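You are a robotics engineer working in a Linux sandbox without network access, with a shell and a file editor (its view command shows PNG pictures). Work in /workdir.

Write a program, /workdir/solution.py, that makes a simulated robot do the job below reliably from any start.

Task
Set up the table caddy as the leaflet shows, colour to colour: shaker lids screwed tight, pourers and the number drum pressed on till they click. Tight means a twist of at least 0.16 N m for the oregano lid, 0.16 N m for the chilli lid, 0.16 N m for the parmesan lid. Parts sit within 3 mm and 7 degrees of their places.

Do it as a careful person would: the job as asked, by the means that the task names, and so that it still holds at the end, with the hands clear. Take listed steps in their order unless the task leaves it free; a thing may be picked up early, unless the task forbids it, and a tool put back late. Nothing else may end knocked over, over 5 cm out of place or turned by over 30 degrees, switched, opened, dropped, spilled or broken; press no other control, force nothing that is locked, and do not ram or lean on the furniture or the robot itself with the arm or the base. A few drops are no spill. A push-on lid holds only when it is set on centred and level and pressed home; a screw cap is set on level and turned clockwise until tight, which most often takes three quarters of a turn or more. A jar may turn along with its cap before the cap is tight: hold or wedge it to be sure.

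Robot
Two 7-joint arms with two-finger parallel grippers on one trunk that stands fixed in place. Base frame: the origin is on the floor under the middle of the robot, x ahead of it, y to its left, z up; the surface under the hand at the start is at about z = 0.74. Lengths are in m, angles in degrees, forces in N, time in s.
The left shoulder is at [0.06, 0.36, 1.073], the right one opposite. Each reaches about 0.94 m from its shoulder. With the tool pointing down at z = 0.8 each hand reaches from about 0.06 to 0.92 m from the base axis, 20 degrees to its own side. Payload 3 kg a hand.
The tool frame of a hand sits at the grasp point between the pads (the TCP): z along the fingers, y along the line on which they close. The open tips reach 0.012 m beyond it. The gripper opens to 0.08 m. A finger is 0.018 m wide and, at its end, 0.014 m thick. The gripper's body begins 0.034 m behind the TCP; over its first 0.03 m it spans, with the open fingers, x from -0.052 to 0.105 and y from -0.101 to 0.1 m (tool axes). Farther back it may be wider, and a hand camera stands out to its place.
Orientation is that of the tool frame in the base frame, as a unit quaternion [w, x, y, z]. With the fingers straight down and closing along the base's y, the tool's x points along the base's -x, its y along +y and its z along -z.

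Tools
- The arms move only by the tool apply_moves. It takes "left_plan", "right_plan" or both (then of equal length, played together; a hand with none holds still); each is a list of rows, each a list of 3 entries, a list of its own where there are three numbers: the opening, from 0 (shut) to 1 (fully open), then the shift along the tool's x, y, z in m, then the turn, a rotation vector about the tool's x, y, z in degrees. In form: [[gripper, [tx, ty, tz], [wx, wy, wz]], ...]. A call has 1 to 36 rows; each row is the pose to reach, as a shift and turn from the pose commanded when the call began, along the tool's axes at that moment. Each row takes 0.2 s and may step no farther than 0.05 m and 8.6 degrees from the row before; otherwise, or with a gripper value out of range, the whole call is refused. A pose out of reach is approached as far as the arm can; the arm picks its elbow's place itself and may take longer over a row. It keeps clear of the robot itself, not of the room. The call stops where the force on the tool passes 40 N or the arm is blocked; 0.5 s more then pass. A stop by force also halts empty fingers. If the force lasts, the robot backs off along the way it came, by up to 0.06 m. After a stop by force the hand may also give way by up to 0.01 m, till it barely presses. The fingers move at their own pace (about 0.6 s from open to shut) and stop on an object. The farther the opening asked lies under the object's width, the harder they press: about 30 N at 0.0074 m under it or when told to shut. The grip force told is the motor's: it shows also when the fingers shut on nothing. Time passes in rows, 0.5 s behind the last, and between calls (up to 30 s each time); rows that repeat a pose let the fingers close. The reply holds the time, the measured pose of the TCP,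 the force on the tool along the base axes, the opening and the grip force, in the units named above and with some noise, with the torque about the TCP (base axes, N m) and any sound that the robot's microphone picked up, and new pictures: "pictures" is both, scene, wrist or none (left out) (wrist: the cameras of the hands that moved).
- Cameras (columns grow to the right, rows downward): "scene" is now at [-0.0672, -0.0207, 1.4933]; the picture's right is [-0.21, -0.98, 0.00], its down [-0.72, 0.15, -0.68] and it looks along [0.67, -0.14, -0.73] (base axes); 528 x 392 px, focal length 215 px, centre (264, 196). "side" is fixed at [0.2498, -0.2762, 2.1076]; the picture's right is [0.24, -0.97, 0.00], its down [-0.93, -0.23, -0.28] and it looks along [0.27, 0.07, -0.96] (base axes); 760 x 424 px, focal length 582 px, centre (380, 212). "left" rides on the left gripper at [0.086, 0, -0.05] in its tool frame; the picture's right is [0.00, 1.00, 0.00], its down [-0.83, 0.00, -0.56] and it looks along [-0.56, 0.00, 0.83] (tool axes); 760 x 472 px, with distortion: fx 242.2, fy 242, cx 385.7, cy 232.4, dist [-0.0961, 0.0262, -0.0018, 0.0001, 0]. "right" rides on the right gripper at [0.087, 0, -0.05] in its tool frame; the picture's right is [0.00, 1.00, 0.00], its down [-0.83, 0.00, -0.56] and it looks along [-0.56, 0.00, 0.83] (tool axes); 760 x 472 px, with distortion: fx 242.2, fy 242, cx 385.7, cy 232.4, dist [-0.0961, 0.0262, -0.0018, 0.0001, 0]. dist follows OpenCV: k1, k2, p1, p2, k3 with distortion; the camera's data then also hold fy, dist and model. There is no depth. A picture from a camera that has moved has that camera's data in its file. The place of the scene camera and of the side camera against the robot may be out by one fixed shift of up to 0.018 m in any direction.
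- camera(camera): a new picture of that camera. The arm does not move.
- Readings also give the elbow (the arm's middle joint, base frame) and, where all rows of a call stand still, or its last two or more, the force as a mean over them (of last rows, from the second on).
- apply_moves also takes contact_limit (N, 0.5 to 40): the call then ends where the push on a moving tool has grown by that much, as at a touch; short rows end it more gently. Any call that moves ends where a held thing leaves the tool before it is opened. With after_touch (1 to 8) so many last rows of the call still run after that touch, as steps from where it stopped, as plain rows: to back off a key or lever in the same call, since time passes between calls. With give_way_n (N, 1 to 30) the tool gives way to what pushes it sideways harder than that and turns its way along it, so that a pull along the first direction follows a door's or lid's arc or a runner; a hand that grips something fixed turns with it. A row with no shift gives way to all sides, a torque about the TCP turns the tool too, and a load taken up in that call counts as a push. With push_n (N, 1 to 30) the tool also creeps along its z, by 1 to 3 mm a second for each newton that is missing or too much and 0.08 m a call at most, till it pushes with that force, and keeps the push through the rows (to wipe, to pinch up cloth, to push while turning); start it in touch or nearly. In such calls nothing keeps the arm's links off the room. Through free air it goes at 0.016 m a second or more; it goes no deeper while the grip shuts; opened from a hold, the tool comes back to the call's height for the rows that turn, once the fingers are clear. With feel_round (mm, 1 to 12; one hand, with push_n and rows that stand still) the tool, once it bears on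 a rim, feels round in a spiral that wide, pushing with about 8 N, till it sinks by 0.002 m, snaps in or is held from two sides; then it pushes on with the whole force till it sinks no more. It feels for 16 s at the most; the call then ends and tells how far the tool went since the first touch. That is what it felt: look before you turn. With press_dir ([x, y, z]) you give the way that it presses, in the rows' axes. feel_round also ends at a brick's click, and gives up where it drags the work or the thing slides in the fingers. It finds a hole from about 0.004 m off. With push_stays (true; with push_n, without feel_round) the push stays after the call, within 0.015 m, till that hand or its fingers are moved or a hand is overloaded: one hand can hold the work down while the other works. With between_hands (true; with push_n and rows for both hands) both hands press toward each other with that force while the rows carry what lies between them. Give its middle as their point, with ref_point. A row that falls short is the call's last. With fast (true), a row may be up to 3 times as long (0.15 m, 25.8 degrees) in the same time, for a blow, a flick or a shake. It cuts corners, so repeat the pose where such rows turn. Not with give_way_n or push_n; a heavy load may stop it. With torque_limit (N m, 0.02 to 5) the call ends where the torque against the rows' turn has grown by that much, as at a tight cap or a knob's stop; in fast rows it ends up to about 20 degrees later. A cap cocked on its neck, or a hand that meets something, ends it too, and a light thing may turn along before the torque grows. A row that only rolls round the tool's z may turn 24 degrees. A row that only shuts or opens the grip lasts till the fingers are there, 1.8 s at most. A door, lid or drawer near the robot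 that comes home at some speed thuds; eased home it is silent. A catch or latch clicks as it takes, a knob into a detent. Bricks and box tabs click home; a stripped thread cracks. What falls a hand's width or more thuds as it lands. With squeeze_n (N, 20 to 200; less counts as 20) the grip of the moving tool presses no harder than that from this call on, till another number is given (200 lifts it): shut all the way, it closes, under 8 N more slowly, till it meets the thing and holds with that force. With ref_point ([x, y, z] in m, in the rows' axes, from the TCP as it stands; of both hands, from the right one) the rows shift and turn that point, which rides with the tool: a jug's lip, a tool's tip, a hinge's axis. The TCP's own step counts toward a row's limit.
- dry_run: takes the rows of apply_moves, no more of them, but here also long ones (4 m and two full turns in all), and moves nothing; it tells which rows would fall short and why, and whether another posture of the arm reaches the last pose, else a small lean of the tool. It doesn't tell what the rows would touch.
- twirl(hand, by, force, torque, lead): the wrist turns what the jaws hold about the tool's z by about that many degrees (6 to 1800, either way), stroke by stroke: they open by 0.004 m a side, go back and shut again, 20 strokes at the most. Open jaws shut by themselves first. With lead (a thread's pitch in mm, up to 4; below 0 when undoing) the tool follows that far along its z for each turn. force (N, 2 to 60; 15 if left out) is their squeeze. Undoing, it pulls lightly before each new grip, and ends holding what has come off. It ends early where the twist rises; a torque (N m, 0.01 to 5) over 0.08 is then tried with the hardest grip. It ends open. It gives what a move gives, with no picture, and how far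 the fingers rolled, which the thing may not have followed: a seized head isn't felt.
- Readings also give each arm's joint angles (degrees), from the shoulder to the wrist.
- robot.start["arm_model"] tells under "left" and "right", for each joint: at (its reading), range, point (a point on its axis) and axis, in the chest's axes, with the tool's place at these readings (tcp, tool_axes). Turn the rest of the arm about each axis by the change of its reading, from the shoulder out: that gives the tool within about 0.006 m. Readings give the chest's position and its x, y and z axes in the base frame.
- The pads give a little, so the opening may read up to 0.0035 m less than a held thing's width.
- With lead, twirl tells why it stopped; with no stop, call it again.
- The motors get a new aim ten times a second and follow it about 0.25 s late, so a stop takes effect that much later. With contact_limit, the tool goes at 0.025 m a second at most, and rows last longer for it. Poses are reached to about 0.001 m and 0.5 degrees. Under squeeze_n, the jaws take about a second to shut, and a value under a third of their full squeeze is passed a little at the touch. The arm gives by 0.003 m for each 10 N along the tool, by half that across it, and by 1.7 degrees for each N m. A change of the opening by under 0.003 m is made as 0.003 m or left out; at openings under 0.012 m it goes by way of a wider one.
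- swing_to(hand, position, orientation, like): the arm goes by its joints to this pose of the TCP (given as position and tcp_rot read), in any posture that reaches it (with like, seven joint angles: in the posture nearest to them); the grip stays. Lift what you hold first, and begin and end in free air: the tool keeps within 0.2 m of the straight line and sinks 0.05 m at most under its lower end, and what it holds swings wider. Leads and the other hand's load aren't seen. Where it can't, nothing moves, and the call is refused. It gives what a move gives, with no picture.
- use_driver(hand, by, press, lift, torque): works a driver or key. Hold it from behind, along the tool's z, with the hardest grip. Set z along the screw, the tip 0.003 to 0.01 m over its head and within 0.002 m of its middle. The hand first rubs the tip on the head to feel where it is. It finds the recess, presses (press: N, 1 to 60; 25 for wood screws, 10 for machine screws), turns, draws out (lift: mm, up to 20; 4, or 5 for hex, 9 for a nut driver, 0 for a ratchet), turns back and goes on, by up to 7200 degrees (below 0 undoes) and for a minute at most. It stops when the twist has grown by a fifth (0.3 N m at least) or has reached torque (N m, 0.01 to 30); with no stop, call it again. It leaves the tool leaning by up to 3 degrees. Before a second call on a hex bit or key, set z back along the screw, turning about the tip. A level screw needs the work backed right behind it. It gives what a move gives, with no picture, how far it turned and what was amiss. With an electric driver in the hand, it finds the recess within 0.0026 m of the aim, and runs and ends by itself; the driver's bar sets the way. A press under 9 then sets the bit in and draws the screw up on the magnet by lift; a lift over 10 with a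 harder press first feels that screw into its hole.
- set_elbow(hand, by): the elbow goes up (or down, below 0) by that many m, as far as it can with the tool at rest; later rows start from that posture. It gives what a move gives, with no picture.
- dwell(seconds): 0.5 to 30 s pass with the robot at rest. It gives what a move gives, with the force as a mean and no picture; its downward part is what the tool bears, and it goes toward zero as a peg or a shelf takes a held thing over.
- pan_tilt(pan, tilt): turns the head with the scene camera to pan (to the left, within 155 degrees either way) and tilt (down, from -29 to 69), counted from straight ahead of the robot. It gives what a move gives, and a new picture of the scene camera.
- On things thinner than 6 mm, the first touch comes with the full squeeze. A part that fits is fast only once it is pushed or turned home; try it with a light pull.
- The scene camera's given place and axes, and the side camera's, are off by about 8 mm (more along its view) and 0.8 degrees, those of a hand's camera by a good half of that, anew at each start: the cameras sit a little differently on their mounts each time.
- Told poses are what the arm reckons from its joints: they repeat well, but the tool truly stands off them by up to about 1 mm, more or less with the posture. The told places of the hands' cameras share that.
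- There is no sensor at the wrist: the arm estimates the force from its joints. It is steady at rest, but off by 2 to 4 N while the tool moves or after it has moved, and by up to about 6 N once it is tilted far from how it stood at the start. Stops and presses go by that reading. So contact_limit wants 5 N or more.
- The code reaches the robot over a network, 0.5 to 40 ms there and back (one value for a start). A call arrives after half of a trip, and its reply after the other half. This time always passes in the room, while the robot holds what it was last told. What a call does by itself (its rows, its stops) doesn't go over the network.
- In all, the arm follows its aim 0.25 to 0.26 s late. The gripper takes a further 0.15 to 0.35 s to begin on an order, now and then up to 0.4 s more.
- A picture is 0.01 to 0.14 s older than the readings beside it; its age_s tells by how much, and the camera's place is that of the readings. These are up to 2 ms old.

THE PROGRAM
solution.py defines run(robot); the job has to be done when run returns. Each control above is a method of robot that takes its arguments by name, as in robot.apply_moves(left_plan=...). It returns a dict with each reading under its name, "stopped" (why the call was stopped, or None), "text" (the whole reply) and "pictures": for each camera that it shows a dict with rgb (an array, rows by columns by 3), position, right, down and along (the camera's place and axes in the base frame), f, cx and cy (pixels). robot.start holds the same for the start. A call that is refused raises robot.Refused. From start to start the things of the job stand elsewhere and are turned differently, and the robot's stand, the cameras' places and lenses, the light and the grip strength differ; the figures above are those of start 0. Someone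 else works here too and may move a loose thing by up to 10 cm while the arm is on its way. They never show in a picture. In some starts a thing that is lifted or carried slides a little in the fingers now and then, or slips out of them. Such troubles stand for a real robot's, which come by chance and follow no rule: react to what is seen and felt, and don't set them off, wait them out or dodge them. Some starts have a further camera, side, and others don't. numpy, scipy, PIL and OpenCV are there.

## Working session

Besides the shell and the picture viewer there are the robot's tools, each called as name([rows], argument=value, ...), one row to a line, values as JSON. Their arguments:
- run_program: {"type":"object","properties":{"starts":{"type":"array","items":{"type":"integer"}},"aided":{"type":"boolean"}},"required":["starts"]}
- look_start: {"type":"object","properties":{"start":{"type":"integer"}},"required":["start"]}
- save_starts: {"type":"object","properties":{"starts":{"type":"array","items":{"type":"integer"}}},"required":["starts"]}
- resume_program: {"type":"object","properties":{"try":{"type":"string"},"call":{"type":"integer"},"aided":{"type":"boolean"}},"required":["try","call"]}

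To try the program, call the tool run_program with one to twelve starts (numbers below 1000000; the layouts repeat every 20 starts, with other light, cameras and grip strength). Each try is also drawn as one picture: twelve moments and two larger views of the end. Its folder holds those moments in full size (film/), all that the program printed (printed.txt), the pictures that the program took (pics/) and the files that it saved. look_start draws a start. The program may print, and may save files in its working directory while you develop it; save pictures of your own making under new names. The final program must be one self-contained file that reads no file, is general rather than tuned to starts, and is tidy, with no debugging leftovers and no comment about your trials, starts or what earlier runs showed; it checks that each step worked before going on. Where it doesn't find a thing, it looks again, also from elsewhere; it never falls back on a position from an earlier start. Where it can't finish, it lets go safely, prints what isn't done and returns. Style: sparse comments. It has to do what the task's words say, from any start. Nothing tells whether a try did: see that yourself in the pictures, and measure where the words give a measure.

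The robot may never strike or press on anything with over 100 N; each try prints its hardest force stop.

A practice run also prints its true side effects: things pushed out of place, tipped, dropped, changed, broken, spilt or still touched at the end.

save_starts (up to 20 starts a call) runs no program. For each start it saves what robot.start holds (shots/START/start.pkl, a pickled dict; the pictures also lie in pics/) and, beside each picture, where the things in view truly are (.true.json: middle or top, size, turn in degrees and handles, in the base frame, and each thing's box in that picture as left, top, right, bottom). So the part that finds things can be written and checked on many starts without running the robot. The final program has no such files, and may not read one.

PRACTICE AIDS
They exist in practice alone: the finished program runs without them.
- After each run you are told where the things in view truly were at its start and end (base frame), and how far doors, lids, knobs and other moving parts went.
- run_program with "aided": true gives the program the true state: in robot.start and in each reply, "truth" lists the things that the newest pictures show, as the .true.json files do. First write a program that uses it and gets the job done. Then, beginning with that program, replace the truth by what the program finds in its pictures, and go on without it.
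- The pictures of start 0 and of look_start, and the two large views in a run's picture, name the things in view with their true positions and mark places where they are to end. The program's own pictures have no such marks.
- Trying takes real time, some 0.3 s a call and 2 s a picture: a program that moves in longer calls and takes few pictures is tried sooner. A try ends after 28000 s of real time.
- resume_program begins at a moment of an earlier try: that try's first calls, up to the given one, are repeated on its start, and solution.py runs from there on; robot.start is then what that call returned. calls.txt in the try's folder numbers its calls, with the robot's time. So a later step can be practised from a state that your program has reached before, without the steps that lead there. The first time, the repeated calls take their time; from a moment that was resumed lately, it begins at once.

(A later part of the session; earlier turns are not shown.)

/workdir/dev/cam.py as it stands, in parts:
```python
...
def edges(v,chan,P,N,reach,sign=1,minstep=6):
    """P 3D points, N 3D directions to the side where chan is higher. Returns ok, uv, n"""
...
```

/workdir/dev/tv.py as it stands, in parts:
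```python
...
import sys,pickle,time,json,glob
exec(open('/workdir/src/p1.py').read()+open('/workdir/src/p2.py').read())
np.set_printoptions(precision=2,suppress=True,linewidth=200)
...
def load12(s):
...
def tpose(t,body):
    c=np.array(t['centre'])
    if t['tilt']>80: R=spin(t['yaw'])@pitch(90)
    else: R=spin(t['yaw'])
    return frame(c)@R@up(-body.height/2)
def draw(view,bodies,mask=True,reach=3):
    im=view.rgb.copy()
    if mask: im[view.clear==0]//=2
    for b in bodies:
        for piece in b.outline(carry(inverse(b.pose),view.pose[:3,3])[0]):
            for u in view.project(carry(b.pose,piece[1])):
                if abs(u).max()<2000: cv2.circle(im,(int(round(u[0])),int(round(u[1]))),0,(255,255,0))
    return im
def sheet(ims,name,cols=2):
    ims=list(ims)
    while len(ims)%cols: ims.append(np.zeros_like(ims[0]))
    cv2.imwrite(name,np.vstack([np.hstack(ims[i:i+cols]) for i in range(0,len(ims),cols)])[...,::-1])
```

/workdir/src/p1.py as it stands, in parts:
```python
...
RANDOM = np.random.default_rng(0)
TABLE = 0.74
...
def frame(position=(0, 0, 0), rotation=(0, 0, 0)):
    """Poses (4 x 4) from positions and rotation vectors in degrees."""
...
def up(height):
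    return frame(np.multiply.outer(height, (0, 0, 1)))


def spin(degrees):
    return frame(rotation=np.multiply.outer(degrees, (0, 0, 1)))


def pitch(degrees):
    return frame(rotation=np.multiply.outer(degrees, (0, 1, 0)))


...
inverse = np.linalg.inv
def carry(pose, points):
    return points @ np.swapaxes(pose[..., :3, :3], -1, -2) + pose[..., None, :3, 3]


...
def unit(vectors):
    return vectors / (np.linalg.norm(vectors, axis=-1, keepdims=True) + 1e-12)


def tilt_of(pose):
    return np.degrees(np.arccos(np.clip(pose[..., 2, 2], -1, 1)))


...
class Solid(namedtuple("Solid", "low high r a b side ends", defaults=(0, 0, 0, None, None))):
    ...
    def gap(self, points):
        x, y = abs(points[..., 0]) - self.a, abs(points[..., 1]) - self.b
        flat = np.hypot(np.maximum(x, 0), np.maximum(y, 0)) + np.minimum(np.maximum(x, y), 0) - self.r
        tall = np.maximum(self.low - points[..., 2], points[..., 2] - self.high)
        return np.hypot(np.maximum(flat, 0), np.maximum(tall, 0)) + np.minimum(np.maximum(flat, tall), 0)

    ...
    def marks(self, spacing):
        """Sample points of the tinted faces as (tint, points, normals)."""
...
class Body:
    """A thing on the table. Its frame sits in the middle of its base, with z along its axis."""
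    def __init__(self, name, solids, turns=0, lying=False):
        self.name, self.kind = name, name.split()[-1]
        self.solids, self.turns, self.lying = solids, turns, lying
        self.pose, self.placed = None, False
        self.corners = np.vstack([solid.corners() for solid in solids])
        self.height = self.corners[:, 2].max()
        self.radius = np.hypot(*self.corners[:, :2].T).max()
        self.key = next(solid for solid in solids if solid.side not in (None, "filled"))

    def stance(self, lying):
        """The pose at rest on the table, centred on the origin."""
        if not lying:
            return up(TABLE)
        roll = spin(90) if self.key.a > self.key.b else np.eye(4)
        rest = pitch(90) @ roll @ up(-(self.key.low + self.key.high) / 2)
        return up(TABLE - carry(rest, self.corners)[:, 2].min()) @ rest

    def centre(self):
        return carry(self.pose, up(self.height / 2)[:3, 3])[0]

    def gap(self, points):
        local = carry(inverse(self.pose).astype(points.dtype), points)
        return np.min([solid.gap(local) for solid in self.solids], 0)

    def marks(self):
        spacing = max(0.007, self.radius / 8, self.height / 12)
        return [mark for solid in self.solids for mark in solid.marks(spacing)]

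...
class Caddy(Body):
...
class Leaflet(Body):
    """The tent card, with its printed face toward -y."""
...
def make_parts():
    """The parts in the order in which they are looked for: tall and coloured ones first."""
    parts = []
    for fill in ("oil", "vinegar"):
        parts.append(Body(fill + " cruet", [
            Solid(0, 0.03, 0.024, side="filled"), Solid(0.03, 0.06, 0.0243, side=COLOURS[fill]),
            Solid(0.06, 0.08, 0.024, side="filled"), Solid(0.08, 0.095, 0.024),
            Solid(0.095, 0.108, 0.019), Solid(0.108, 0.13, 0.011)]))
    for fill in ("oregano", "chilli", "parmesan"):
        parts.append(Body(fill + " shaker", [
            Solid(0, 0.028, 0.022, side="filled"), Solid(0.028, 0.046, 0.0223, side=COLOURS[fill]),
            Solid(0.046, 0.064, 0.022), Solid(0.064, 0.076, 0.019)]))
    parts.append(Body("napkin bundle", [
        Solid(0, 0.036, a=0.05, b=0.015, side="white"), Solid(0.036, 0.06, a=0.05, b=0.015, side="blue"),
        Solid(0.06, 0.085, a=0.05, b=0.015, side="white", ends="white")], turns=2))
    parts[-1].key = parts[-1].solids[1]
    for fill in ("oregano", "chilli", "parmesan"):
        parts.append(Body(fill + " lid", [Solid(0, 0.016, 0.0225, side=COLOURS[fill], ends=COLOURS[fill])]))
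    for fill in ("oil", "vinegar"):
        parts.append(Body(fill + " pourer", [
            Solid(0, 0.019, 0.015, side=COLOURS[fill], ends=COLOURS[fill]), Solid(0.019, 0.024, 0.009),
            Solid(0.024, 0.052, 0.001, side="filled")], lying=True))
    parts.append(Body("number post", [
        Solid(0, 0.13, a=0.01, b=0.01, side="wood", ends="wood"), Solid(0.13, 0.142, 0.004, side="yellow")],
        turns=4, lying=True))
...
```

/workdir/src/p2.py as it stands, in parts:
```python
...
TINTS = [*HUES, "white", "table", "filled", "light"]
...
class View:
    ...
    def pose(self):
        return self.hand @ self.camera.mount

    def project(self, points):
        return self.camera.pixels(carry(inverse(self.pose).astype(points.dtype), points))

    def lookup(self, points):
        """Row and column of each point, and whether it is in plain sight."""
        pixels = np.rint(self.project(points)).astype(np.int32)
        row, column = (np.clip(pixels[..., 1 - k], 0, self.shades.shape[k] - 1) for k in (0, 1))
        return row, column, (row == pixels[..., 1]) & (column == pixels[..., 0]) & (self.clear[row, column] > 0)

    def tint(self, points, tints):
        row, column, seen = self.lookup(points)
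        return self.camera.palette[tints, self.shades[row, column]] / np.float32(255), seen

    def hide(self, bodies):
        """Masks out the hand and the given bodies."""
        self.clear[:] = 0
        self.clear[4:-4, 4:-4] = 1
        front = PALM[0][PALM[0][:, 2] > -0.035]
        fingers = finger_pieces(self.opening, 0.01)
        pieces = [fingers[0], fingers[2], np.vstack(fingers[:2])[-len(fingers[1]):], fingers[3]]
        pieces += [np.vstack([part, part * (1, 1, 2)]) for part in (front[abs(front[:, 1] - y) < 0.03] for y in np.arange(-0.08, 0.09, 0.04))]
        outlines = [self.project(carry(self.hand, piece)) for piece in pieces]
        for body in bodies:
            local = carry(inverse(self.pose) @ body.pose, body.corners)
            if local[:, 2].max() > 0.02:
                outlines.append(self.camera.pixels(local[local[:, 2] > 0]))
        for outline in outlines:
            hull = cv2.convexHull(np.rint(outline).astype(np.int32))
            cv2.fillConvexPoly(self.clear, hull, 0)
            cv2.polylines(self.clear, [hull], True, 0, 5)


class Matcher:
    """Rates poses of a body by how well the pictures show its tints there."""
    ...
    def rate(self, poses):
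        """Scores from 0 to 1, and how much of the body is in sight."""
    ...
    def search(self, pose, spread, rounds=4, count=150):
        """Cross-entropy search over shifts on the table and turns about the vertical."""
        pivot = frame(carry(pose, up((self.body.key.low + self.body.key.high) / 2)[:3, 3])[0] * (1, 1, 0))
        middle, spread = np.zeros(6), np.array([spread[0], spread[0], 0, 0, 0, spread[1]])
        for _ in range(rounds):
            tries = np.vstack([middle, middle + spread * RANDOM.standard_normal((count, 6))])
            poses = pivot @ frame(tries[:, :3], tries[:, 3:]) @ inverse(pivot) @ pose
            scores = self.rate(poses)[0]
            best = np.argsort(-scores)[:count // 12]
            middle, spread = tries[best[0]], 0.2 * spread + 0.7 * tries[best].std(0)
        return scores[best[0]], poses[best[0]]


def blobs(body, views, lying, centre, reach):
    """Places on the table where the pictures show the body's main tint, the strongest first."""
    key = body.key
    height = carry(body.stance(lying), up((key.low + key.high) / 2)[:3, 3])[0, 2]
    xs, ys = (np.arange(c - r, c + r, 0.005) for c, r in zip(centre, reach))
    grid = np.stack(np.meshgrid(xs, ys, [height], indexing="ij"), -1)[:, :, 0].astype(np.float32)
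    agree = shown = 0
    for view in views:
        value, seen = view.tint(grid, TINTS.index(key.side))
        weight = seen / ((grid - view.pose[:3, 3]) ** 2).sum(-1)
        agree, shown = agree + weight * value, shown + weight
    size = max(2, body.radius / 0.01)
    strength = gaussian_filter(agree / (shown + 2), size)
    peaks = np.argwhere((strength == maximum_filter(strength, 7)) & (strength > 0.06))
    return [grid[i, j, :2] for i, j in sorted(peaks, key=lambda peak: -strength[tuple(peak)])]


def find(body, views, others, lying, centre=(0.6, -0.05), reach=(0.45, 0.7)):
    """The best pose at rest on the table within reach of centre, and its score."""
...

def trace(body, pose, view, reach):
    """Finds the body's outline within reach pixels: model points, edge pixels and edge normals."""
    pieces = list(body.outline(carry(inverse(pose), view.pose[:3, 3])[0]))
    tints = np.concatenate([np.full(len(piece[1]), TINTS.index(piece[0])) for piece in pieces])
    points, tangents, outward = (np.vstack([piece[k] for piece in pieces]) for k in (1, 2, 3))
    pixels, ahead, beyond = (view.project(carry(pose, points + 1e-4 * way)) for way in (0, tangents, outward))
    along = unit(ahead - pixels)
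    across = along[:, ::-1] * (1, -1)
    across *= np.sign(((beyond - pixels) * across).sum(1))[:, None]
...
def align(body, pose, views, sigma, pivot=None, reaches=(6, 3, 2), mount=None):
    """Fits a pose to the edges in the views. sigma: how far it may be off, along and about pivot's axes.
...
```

```bash
cd /workdir; cat >> dev/tv.py <<'E'
def calibrated(s):
    cams,V,T=load12(s); c=Caddy(); sc,c.pose=find(c,V['left'][:3]+V['right'][:3],[],False); P={}
    for h in cams:
        for v in V[h]: v.hide([])
        P[h]=align(c,c.pose,V[h][3:],(.01,.01,.001,0,0,3),reaches=(14,10,6,3,2),mount=(.006,)*3+(.6,)*3).pose
    c.pose=P['left'].copy(); c.pose[:3,3]=np.r_[(P['left'][:2,3]+P['right'][:2,3])/2,TABLE]
    for h in cams:
        for v in V[h]: v.hand[:3,3]+=c.pose[:3,3]-P[h][:3,3]
    return cams,V['left']+V['right'],T,c
def perr(b,t):
    d=(b.centre()-t['centre'])*1e3; ax=b.pose[:3,2] if tilt_of(b.pose)>45 else b.pose[:3,0]
    a=(np.degrees(np.arctan2(ax[1],ax[0]))-t['yaw']+180)%360-180
    if b.turns==2: a=(a+90)%180-90
    return d,(a if b.turns or tilt_of(b.pose)>45 else 0)
E
cat > /tmp/t2.py <<'E'
exec(open('/workdir/dev/tv.py').read())
for s in map(int,sys.argv[1:]):
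    cams,views,T,c=calibrated(s); t0=time.time()
    known=[c]; out=f'{s}: '
    for b in [Leaflet(),*make_parts().values()]:
        sc,b.pose=find(b,views,known,b.lying)
        nm=''.join(w[:2] for w in b.name.split())
        if b.pose is None: out+=f'{nm} NONE; '; continue
        known.append(b)
        if b.name in T: d,a=perr(b,T[b.name]); out+=f'{nm} {sc:.2f} {np.hypot(*d[:2]):.0f}'+(f' a{a:.0f}' if a else '')+'; '
        else: out+=f'{nm} {sc:.2f} {b.pose[:2,3]}; '
    print(out,'%.1f'%(time.time()-t0))
for v in views: v.hide([])
sheet([draw(views[i],known) for i in (0,1,2,7,8,9)],'/workdir/v/a.png')
E
python3 /tmp/t2.py 1 2 4 6 8 9 11 13 18 19 3
```

```text
1: le 0.93 5 a0; oicr 0.95 2; vicr 0.87 4; orsh 0.95 402; chsh 0.84 654; pash 0.91 259; nabu 0.93 1 a-0; orli 0.47 405; chli 0.56 663; pali 0.45 267; oipo 0.90 2 a-3; vipo 0.93 1 a1; nupo 0.37 709 a-77; nudr 0.94 0; todi 0.97 3;  5.4
2: le 0.87 170 a135; oicr 0.50 223; vicr 0.84 4; orsh 0.79 546; chsh 0.85 627; pash 0.97 111; nabu 0.98 2 a1; orli 0.38 559; chli 0.50 641; pali 0.40 108; oipo 0.47 426 a-24; vipo 0.94 2 a-0; nupo 0.54 140 a-39; nudr 0.89 639; todi 0.91 295;  6.5
4: le 0.88 861 a-97; oicr 0.96 4; vicr 0.79 9; orsh 0.90 289; chsh 0.92 417; pash 0.85 560; nabu 0.94 3 a0; orli 0.39 299; chli 0.42 428; pali 0.71 903; oipo 0.94 1 a1; vipo 0.91 1 a-0; nupo 0.33 692 a-23; nudr 0.89 501; todi 0.92 435;  6.7
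6: le 0.89 5 a0; oicr 0.91 4; vicr 0.85 7; orsh 0.89 439; chsh 0.82 686; pash 0.95 352; nabu 0.85 3 a1; orli 0.40 449; chli 0.45 703; pali 0.88 749; oipo 0.95 2 a-0; vipo 0.95 1 a-1; nupo 0.54 416 a99; nudr 0.89 255; todi 0.91 489;  6.3
8: le 0.92 739 a-97; oicr 0.95 3; vicr 0.86 6; orsh 0.82 599; chsh 0.97 510; pash 0.94 286; nabu 0.99 1 a-0; orli 0.31 613; chli 0.49 518; pali 0.75 579; oipo 0.96 1 a-0; vipo 0.93 1 a0; nupo 0.56 158 a-76; nudr 0.91 235; todi 0.90 365;  6.6
9: le 0.90 115 a-93; oicr 0.96 4; vicr 0.79 9; orsh 0.79 2; chsh 0.82 582; pash 0.93 535; nabu 0.98 0 a0; orli 0.98 1; chli 0.78 0; pali 0.42 544; oipo 0.92 1 a-2; vipo 0.88 1 a1; nupo 0.31 539 a100; nudr 0.87 968; todi 0.97 3;  5.4
11: le 0.91 116 a-101; oicr 0.97 4; vicr 0.85 3; orsh 0.94 496; chsh 0.92 548; pash 0.97 504; nabu 0.89 1 a1; orli 0.41 506; chli 0.50 550; pali 0.55 481; oipo 0.92 1 a-0; vipo 0.89 5 a3; nupo 0.54 100 a-102; nudr 0.96 461; todi 0.94 466;  5.2
13: le 0.94 780 a-89; oicr 0.97 5; vicr 0.92 7; orsh 0.77 5; chsh 0.95 634; pash 0.93 387; nabu 0.98 1 a-0; orli 0.97 1; chli 0.51 642; pali 0.62 855; oipo 0.92 5 a-1; vipo 0.90 6 a-1; nupo 0.55 299 a98; nudr 0.90 516; todi 0.93 426;  6.7
18: le 0.84 809 a-92; oicr 0.99 3; vicr 0.88 7; orsh 0.96 506; chsh 0.93 423; pash 0.97 467; nabu 0.99 0 a-1; orli 0.37 515; chli 0.61 432; pali 0.46 474; oipo 0.85 2 a-2; vipo 0.94 1 a-1; nupo 0.50 186 a46; nudr 0.90 80; todi 0.93 484;  7.1
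19: le 0.93 788 a-88; oicr 0.92 6; vicr 0.85 5; orsh 0.98 492; chsh 0.86 488; pash 0.91 631; nabu 0.51 557 a83; orli 0.46 497; chli 0.61 498; pali 0.90 2; oipo 0.87 6 a0; vipo 0.88 7 a3; nupo 0.59 389 a-168; nudr 0.88 537; todi 0.91 408;  7.3
3: le 0.80 781 a14; oicr 0.87 9; vicr 0.75 9; orsh 0.85 712; chsh 0.97 545; pash 0.92 409; nabu 0.83 2 a1; orli 0.58 721; chli 0.35 557; pali 0.38 420; oipo 0.57 13 a-62; vipo 0.86 6 a2; nupo 0.35 400 a-179; nudr 0.82 336; todi 0.87 2;  5.6
```

View /workdir/v/a.png

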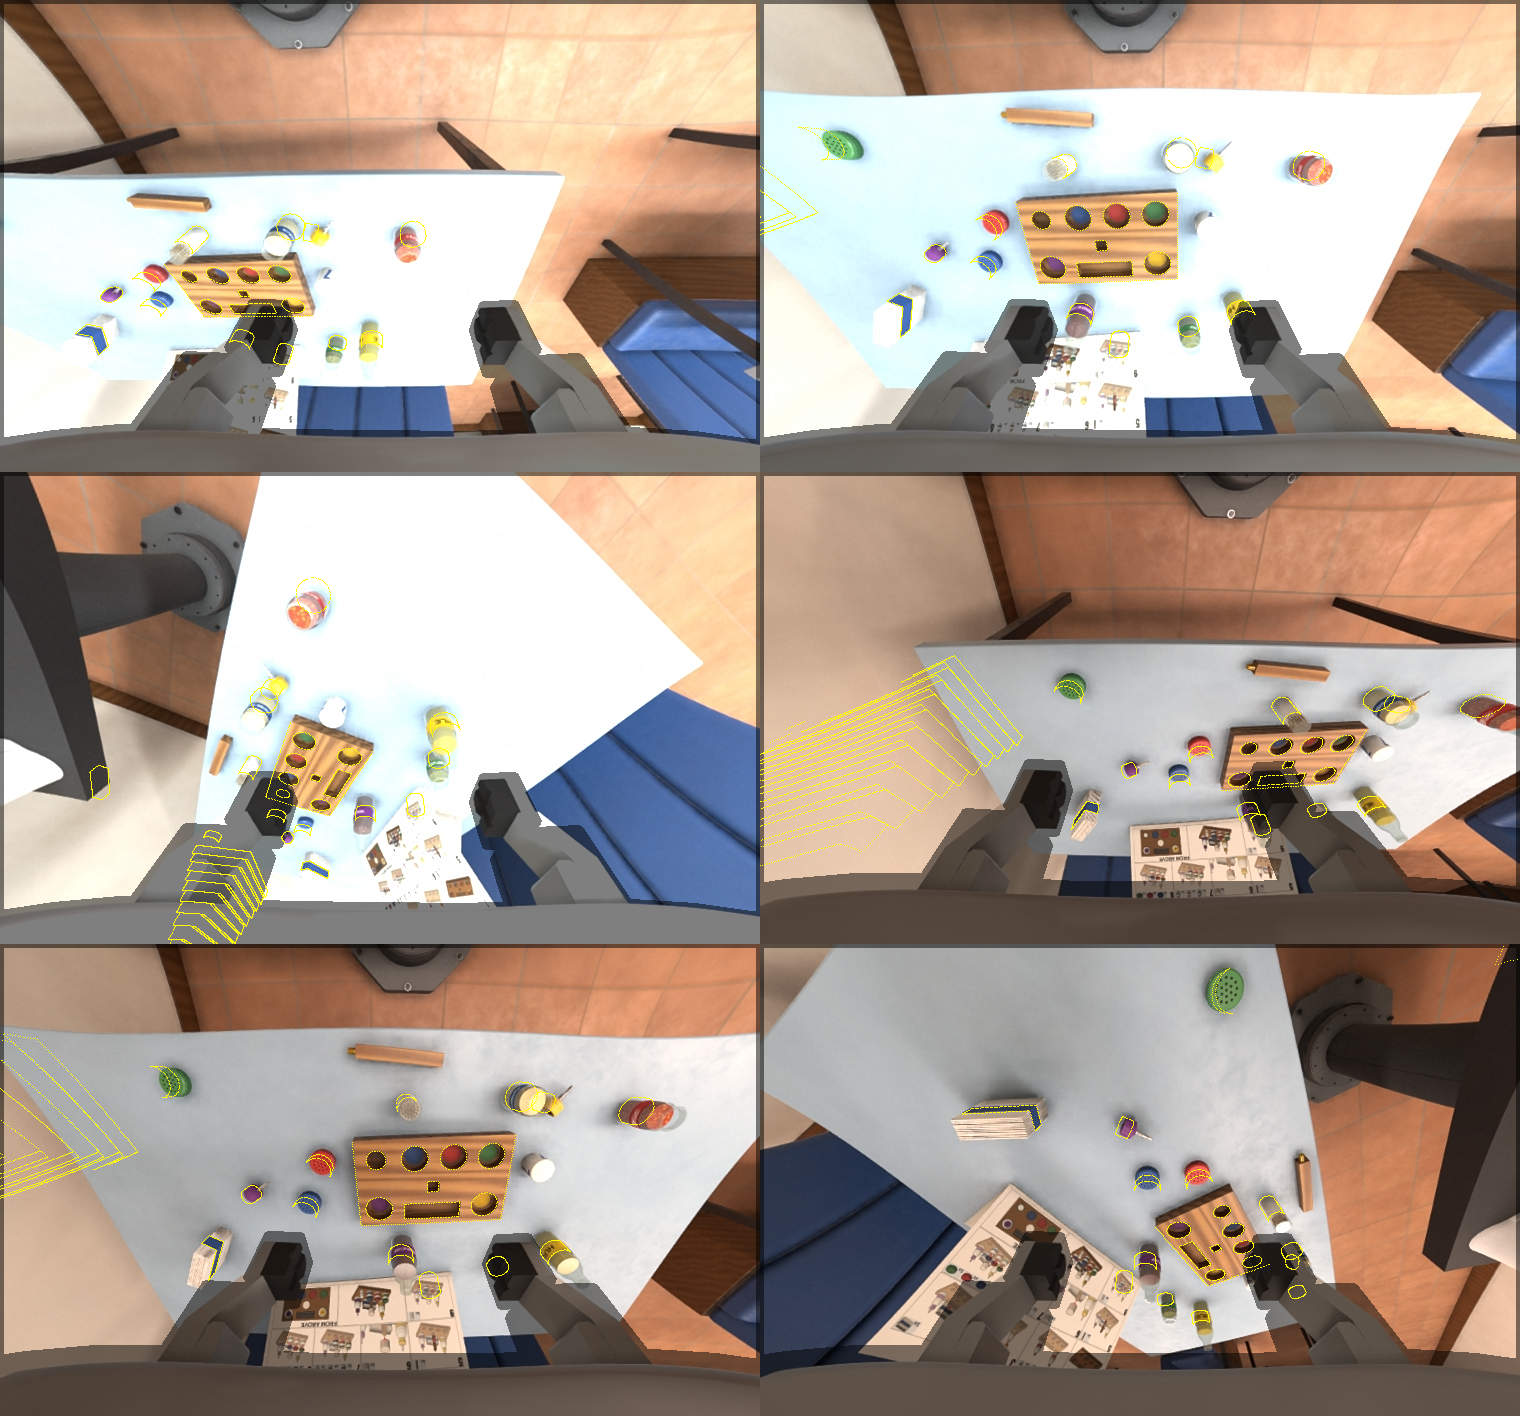

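```bash
cd /workdir; python3 - <<'E'
s=open('src/p2.py').read()
a=s.index('def blobs('); b=s.index('def trace(')
new='''def plane(height, centre=(0.65, -0.05), reach=(0.5, 0.75)):
    xs, ys = (np.arange(c - r, c + r, 0.005) for c, r in zip(centre, reach))
    return np.stack(np.meshgrid(xs, ys, [height], indexing="ij"), -1)[:, :, 0].astype(np.float32)


def evidence(views, grid, tint):
    """How strongly the views agree on the tint at each point of the grid."""
    agree = shown = 0
    for view in views:
        value, seen = view.tint(grid, TINTS.index(tint))
        weight = seen / ((grid - view.pose[:3, 3]) ** 2).sum(-1)
        agree, shown = agree + weight * value, shown + weight
    return agree / (shown + 2)


def table_top(views):
    """The outline of the table top."""
    grid = plane(TABLE)
    bare = (gaussian_filter(evidence(views, grid, "table"), 2) > 0.5).astype(np.uint8)
    _, labels, stats, _ = cv2.connectedComponentsWithStats(bare)
    return cv2.convexHull(grid[labels == 1 + stats[1:, cv2.CC_STAT_AREA].argmax()][:, :2].copy())


def inside(outline, spot):
    return cv2.pointPolygonTest(outline, (float(spot[0]), float(spot[1])), True)


def find(body, views, others, lying, table, **area):
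    """The best pose of the body at rest on the table, and its score."""
    for view in views:
        view.hide(others)
    rest = body.stance(lying)
    grid = plane(carry(rest, body.heart)[0, 2], **area)
    strength = gaussian_filter(evidence(views, grid, body.key.side), max(2, body.radius / 0.01))
    peaks = np.argwhere((strength == maximum_filter(strength, 7)) & (strength > 0.05))
    spots = [grid[i, j] * (1, 1, 0) for i, j in sorted(peaks, key=lambda peak: -strength[tuple(peak)])]
    spots = [spot for spot in spots if inside(table, spot) > 0.01
             and all(other.gap(spot[None] + (0, 0, TABLE + 0.008))[0] > 0.005 for other in others)]
    headings = np.arange(0, 180 if body.turns == 2 else 360, 10) if lying or body.turns else np.zeros(1)
    spread = max(0.012, body.radius / 4, lying * body.height / 7)
    found = [(0, None)]
    for spot in spots[:8]:
        near = sorted(views, key=lambda view: np.linalg.norm(view.pose[:3, 3] - spot - (0, 0, TABLE))
                      + 0.2 * (not view.lookup(spot[None] + (0, 0, TABLE + 0.03))[2][0]))[:6]
        matcher = Matcher(body, near, rest)
        shifts = spread * RANDOM.standard_normal((len(headings), 400 // len(headings) + 5, 3)) * (1, 1, 0)
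        poses = frame(spot + shifts) @ spin(headings)[:, None] @ rest
        scores = matcher.rate(poses.reshape(-1, 4, 4))[0].reshape(poses.shape[:2])
        best = scores.max(1)
        tops = np.flatnonzero(best == maximum_filter(best, 9, mode="wrap"))
        for k in sorted(tops, key=lambda k: -best[k])[:3]:
            if best[k] > max(0.25, 0.6 * max(score for score, _ in found)):
                pose = matcher.search(poses[k, scores[k].argmax()], (spread / 2, 10 * (len(headings) > 1)), count=80)
                found.append(matcher.settle(pose))
    return max(found, key=lambda item: item[0])


'''
s=s[:a]+new+s[b:]
s=s.replace('''        pivot = frame(carry(pose, up((self.body.key.low + self.body.key.high) / 2)[:3, 3])[0] * (1, 1, 0))
''','''        pivot = frame(carry(pose, self.body.heart)[0])
''').replace('''        return scores[best[0]], poses[best[0]]
''','''        return poses[best[0]]

    def settle(self, pose):
        """Fits a resting pose to the edges. The score then counts both tints and edges."""
        turning = 4 if self.body.turns or tilt_of(pose) > 45 else 0
        pivot = frame(carry(pose, self.body.heart)[0])
        fit = align(self.body, pose, self.views, (0.004, 0.004, 0, 0, 0, turning), pivot, reaches=(6, 3))
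        return self.rate(fit.pose[None])[0][0] * (0.5 + 0.5 * fit.share), fit.pose
''')
s=s.replace("pieces = [fingers[0], fingers[2], np.vstack(fingers[:2])[-len(fingers[1]):], fingers[3]]\n        pieces += [","pieces = fingers + [")
open('src/p2.py','w').write(s)
s=open('src/p1.py').read()
s=s.replace('''        self.key = next(solid for solid in solids if solid.side not in (None, "filled"))
''','''        self.key = max(solids, key=lambda solid: (solid.side not in (None, "filled", "white"), solid.side == "white"))
        self.heart = np.array([[0, 0, (self.key.low + self.key.high) / 2]])
''').replace("up(-(self.key.low + self.key.high) / 2)","frame(-self.heart[0])").replace("    parts[-1].key = parts[-1].solids[1]\n","")
a=s.index('    for fill in ("oil", "vinegar"):\n        parts.append(Body(fill + " cruet"'); b=s.index('    parts.append(Body("napkin bundle"'); c=s.index('    for fill in ("oil", "vinegar"):\n        parts.append(Body(fill + " pourer"')
s=s[:a]+s[b:c]+s[a:b]+s[c:]
s=s.replace("looked for: tall and coloured ones first","looked for, the most distinct ones first")
open('src/p1.py','w').write(s)
s=open('dev/tv.py').read()
s=s.replace("c=Caddy(); sc,c.pose=find(c,V['left'][:3]+V['right'][:3],[],False); P={}","c=Caddy(); vs=V['left'][:3]+V['right'][:3]; [v.hide([]) for v in vs]; global TOP; TOP=table_top(vs); sc,c.pose=find(c,vs,[],False,TOP); P={}")
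open('dev/tv.py','w').write(s)
E
cat > /tmp/t2.py <<'E'
exec(open('/workdir/dev/tv.py').read())
for s in map(int,sys.argv[1:]):
    cams,views,T,c=calibrated(s); t0=time.time()
    known=[c]; out=f'{s}: {TOP.min(0)[0]} {TOP.max(0)[0]} '
    for b in [Leaflet(),*make_parts().values()]:
        if b.name=='leaflet':
            for v in views: v.hide(known)
            m=Matcher(b,views[:3]+views[7:10],b.stance(False)); b.pose=m.search(frame((c.pose[0,3]+.33,c.pose[1,3],TABLE),(0,0,-90)),(.1,12),7,200); sc=m.rate(b.pose[None])[0][0]
        else: sc,b.pose=find(b,views,known,b.lying,TOP)
        nm=''.join(w[:2] for w in b.name.split())
        if b.pose is None: out+=f'{nm} NONE; '; continue
        known.append(b)
        if b.name in T: d,a=perr(b,T[b.name]); out+=f'{nm} {sc:.2f} {np.hypot(*d[:2]):.0f}'+(f' a{a:.0f}' if a else '')+'; '
        else: out+=f'{nm} {sc:.2f} {b.pose[:2,3]}; '
    print(out,'%.1f'%(time.time()-t0))
for v in views: v.hide([])
sheet([draw(views[i],known) for i in (0,1,2,7,8,9)],'/workdir/v/a.png')
E
python3 /tmp/t2.py 1 2 4 6 8 9 11 13 18 19 3
```

```text
1: [ 0.41 -0.69] [1.13 0.58] le 0.90 4 a1; nabu 0.84 1 a0; orli 0.78 1; chli 0.81 0; pali 0.77 1; oicr 0.64 5; vicr 0.54 3; orsh 0.48 1; chsh 0.54 3; pash 0.53 2; oipo 0.76 1 a-0; vipo 0.78 0 a0; nupo 0.51 0 a-179; nudr 0.74 1; todi 0.74 1;  4.7
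2: [ 0.35 -0.69] [1.08 0.58] le 0.88 5 a0; nabu 0.90 2 a-0; orli 0.60 1; chli 0.85 2; pali 0.85 1; oicr 0.72 6; vicr 0.54 6; orsh 0.51 3; chsh 0.50 2; pash 0.52 1; oipo 0.80 1 a-0; vipo 0.84 1 a2; nupo 0.52 0 a180; nudr 0.68 1; todi 0.79 1;  4.5
4: [ 0.25 -0.75] [1.   0.55] le 0.95 3 a0; nabu 0.75 1 a0; orli 0.82 1; chli 0.82 1; pali 0.75 2; oicr 0.63 3; vicr 0.48 5; orsh 0.41 1; chsh 0.50 1; pash 0.47 1; oipo 0.77 0 a0; vipo 0.77 1 a1; nupo 0.43 1 a-180; nudr 0.69 1; todi 0.73 1;  4.8
6: [ 0.31 -0.74] [1.05 0.55] le 0.91 5 a-1; nabu 0.74 3 a0; orli 0.80 1; chli 0.75 2; pali 0.77 1; oicr 0.56 6; vicr 0.53 7; orsh 0.40 2; chsh 0.44 4; pash 0.47 813; oipo 0.72 2 a2; vipo 0.79 1 a2; nupo 0.54 0 a-179; nudr 0.71 1; todi 0.78 1;  5.2
8: [ 0.3  -0.69] [1.04 0.58] le 0.88 5 a1; nabu 0.83 1 a0; orli 0.76 0; chli 0.77 0; pali 0.88 1; oicr 0.63 4; vicr 0.57 6; orsh 0.56 5; chsh 0.51 3; pash 0.49 1; oipo 0.80 1 a-0; vipo 0.80 0 a1; nupo 0.53 0 a180; nudr 0.70 0; todi 0.75 2;  4.5
9: [ 0.41 -0.59] [1.14 0.69] le 0.89 5 a0; nabu 0.31 38 a-13; orli 0.61 1; chli 0.53 1; pali 0.86 1; oicr 0.63 4; vicr 0.56 7; orsh 0.50 1; chsh 0.43 8; pash 0.48 423; oipo 0.75 1 a-1; vipo 0.76 0 a2; nupo 0.28 82 a95; nudr 0.77 1; todi 0.76 0;  4.8
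11: [ 0.46 -0.59] [1.14 0.68] le 0.87 4 a0; nabu 0.81 0 a0; orli 0.89 1; chli 0.82 1; pali 0.83 0; oicr 0.66 6; vicr 0.55 5; orsh 0.51 3; chsh 0.57 2; pash 0.56 2; oipo 0.78 1 a2; vipo 0.79 0 a-1; nupo 0.55 1 a-180; nudr 0.66 1; todi 0.84 0;  5.2
13: [ 0.3  -0.64] [1.04 0.64] le 0.94 3 a-1; nabu 0.89 1 a0; orli 0.80 1; chli 0.80 1; pali 0.78 1; oicr 0.63 3; vicr 0.65 9; orsh 0.45 4; chsh 0.49 2; pash 0.46 2; oipo 0.71 2 a0; vipo 0.73 1 a-2; nupo 0.52 1 a180; nudr 0.64 1; todi 0.72 1;  5.1
18: [ 0.35 -0.75] [1.1  0.55] le 0.85 5 a0; nabu 0.86 0 a-0; orli 0.83 0; chli 0.84 0; pali 0.80 1; oicr 0.71 5; vicr 0.59 6; orsh 0.42 1; chsh 0.56 1; pash 0.55 2; oipo 0.77 0 a1; vipo 0.84 1 a0; nupo 0.62 1 a180; nudr 0.73 1; todi 0.73 1;  5.2
19: [ 0.25 -0.64] [0.99 0.63] le 0.92 4 a1; nabu 0.73 1 a0; orli 0.79 1; chli 0.75 1; pali 0.67 2; oicr 0.59 4; vicr 0.53 5; orsh 0.47 2; chsh 0.53 1; pash 0.44 2; oipo 0.62 1 a3; vipo 0.72 1 a0; nupo 0.51 0 a-179; nudr 0.60 1; todi 0.68 2;  5.0
3: [ 0.44 -0.69] [1.14 0.59] le 0.81 6 a0; nabu 0.69 2 a-1; orli 0.79 2; chli 0.78 2; pali 0.86 1; oicr 0.60 8; vicr 0.49 6; orsh 0.62 2; chsh 0.43 4; pash 0.49 1; oipo 0.31 15 a-63; vipo 0.70 2 a1; nupo 0.12 33 a-145; nudr 0.45 457; todi 0.62 1;  4.8
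```

```bash
cd /workdir; cat > /tmp/t3.py <<'E'
exec(open('/workdir/dev/tv.py').read())
parts=make_parts(); Z=np.arange(0,0.1,0.001); D={}; H={}
for s in (1,2,3,4,6,8,9,11,13,18,19):
    cams,views,T,c=calibrated(s)
    for n,b in parts.items():
        b.pose=tpose(T[n],b)
        if n=='number post': b.pose=frame(T[n]['centre'])@spin(T[n]['yaw']+180)@pitch(90)@up(-.071)
    for v in views:
        for n,b in parts.items():
            v.hide([o for o in parts.values() if o is not b])
            eye=carry(inverse(b.pose),v.pose[:3,3])[0]; d=np.hypot(*eye[:2]); 
            for tint,P,N in b.marks():
                P=carry(b.pose,P); N=N@b.pose[:3,:3].T; r,cc,ok=v.lookup(P); ok&=(unit(v.pose[:3,3]-P)*N).sum(1)>.5
                if np.linalg.norm(eye)<.4: H.setdefault((n,tint),[]).append(v.rgb[r[ok],cc[ok]]*v.camera.balance+4)
            if b.lying or b.kind in('bundle','lid') or np.linalg.norm(eye)>.4 or eye[2]>1.6*d: continue
            P=carry(b.pose,np.r_[eye[:2]/d*b.key.r,0]+Z[:,None]*(0,0,1))
            if v.lookup(P)[2].all(): D.setdefault(n,[]).append(cv2.remap(v.rgb,v.project(P)[None].astype(np.float32),None,cv2.INTER_LINEAR)[0]*v.camera.balance)
ims=[]
for n,d in D.items():
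    m=np.median(d,0); g=np.linalg.norm(np.gradient(m,axis=0),axis=1); pk=[i for i in range(1,len(Z)-1) if g[i]>=max(g[i-1],g[i+1]) and g[i]>6]
    print(n,len(d),[(round(i+.5*(g[i-1]-g[i+1])/(g[i-1]-2*g[i]+g[i+1]),1),int(g[i])) for i in pk])
    ims+=[np.array(d[:25]),np.zeros((2,len(Z),3))]
cv2.imwrite('v/a.png',cv2.resize(np.vstack(ims).transpose(1,0,2)[::-1].clip(0,255).astype(np.uint8),None,fx=7,fy=6,interpolation=0)[...,::-1])
for k,h in H.items():
    h=np.vstack(h).astype(np.float32); hsv=cv2.cvtColor(h[None],cv2.COLOR_RGB2HSV)[0]; hue=np.where(hsv[:,0]>340,hsv[:,0]-360,hsv[:,0])
    print(k,len(h),'hue',np.percentile(hue,[10,50,90]).round(0),'sat',np.percentile(hsv[:,1],[10,50,90]),'cool',np.percentile(np.log(h[:,2]/h[:,0]),[10,50,90]),'lev',np.percentile(np.log(h[:,1]**2/h[:,0]/h[:,2]),[10,50,90]))
E
python3 /tmp/t3.py | sed 's/np.float64//g'
```

```text
oil cruet 25 [((2.8), 12), ((36.4), 13), ((63.9), 26), ((69.1), 7), ((88.1), 25)]
vinegar cruet 14 [((9.0), 8), ((36.8), 9), ((46.3), 9), ((50.9), 21), ((54.2), 25), ((64.5), 7), ((87.7), 9), ((94.1), 6)]
oregano shaker 12 [((2.0), 7), ((6.2), 8), ((31.1), 9), ((35.1), 28), ((42.7), 15), ((60.0), 17), ((78.4), 9), ((80.2), 10), ((83.1), 25), ((88.7), 11), ((91.0), 8), ((96.1), 22), ((98.3), 24)]
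chilli shaker 14 [((4.4), 8), ((31.2), 12), ((35.6), 7), ((39.1), 7), ((41.0), 6), ((44.3), 8), ((47.3), 12), ((60.5), 14), ((74.2), 6), ((77.9), 11), ((83.4), 16), ((92.7), 29), ((95.1), 22)]
parmesan shaker 17 [((5.4), 6), ((7.8), 7), ((10.0), 6), ((31.2), 37), ((35.7), 15), ((41.9), 10), ((47.1), 20), ((52.6), 11), ((59.8), 37), ((71.2), 7), ((73.0), 10), ((77.6), 6), ((82.3), 15), ((85.2), 6), ((87.7), 16), ((94.3), 13)]
toothpick dispenser 9 [((2.2), 10), ((10.1), 6), ((50.1), 19), ((56.6), 8), ((71.7), 9), ((77.7), 6), ((83.8), 13), ((90.4), 10), ((93.2), 16), ((97.3), 7)]
number drum 7 [((1.6), 32), ((6.1), 9), ((10.7), 12), ((21.4), 12), ((26.8), 10), ((28.9), 8), ((32.9), 13), ((38.4), 55), ((76.9), 10), ((84.1), 30)]
('number drum', 'white') 1132 hue [ 40. 177. 218.] sat [0.02 0.04 0.15] cool [-0.04  0.02  0.17] lev [-0.02  0.02  0.05]
('oregano lid', 'green') 1257 hue [122. 125. 143.] sat [0.33 0.39 0.43] cool [0.02 0.05 0.2 ] lev [0.69 0.91 1.05]
('parmesan lid', 'blue') 1670 hue [217. 219. 220.] sat [0.45 0.56 0.61] cool [0.6  0.82 0.94] lev [-0.12 -0.08 -0.02]
('oil cruet', 'filled') 434 hue [ 47.  66. 198.] sat [0.15 0.22 0.5 ] cool [-0.7  -0.23  0.17] lev [0.07 0.28 0.51]
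('oil cruet', 'yellow') 279 hue [45. 48. 54.] sat [0.36 0.76 0.86] cool [-1.96 -1.44 -0.45] lev [0.38 1.08 1.54]
('vinegar cruet', 'filled') 321 hue [ 14. 222. 291.] sat [0.04 0.11 0.24] cool [-0.07  0.06  0.2 ] lev [-0.37 -0.05  0.04]
('vinegar cruet', 'purple') 205 hue [261. 282. 290.] sat [0.13 0.44 0.55] cool [0.05 0.12 0.2 ] lev [-1.41 -1.07 -0.2 ]
('oregano shaker', 'filled') 317 hue [113. 144. 204.] sat [0.08 0.1  0.19] cool [-0.01  0.04  0.21] lev [0.05 0.15 0.2 ]
('oregano shaker', 'green') 277 hue [124. 131. 137.] sat [0.15 0.25 0.46] cool [0.02 0.06 0.16] lev [0.3  0.54 1.07]
('chilli shaker', 'filled') 234 hue [ -4.   6. 208.] sat [0.1  0.18 0.23] cool [-0.25 -0.16  0.2 ] lev [-0.21 -0.14  0.04]
('chilli shaker', 'red') 196 hue [0. 2. 4.] sat [0.26 0.44 0.67] cool [-1.12 -0.58 -0.3 ] lev [-1.05 -0.54 -0.29]
('parmesan shaker', 'filled') 365 hue [ 63.  75. 203.] sat [0.09 0.14 0.17] cool [-0.15 -0.09  0.19] lev [0.05 0.14 0.19]
('parmesan shaker', 'blue') 299 hue [198. 217. 219.] sat [0.1  0.42 0.66] cool [0.1  0.55 1.09] lev [-0.08 -0.03  0.06]
('number post', 'wood') 1983 hue [24. 28. 30.] sat [0.31 0.43 0.52] cool [-0.73 -0.56 -0.37] lev [-0.04  0.04  0.11]
('number post', 'yellow') 342 hue [34. 41. 46.] sat [0.43 0.66 0.77] cool [-1.48 -1.08 -0.56] lev [0.17 0.59 0.94]
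('oil pourer', 'yellow') 738 hue [44. 47. 57.] sat [0.36 0.67 0.81] cool [-1.64 -1.11 -0.45] lev [0.31 0.81 1.22]
('oil pourer', 'filled') 343 hue [ 22. 205. 248.] sat [0.01 0.05 0.17] cool [-0.08  0.02  0.14] lev [-0.02  0.    0.05]
('napkin bundle', 'white') 1669 hue [ 37.  64. 202.] sat [0.01 0.03 0.05] cool [-0.05 -0.02  0.03] lev [0.   0.02 0.03]
('napkin bundle', 'blue') 337 hue [218. 219. 220.] sat [0.59 0.62 0.64] cool [0.89 0.96 1.01] lev [-0.11 -0.06 -0.02]
('vinegar pourer', 'purple') 462 hue [270. 285. 289.] sat [0.34 0.46 0.52] cool [0.09 0.13 0.22] lev [-1.32 -1.1  -0.68]
('vinegar pourer', 'filled') 222 hue [ 19. 211. 276.] sat [0.01 0.05 0.13] cool [-0.04  0.04  0.12] lev [-0.06 -0.01  0.02]
('chilli lid', 'red') 950 hue [-3.  2.  3.] sat [0.47 0.61 0.68] cool [-1.13 -0.93 -0.59] lev [-0.98 -0.86 -0.64]
('toothpick dispenser', 'white') 393 hue [ 70. 177. 205.] sat [0.01 0.03 0.14] cool [-0.01  0.02  0.15] lev [0.01 0.02 0.04]
('toothpick dispenser', 'filled') 108 hue [39. 47. 80.] sat [0.06 0.12 0.2 ] cool [-0.22 -0.13 -0.04] lev [0.05 0.07 0.11]
```

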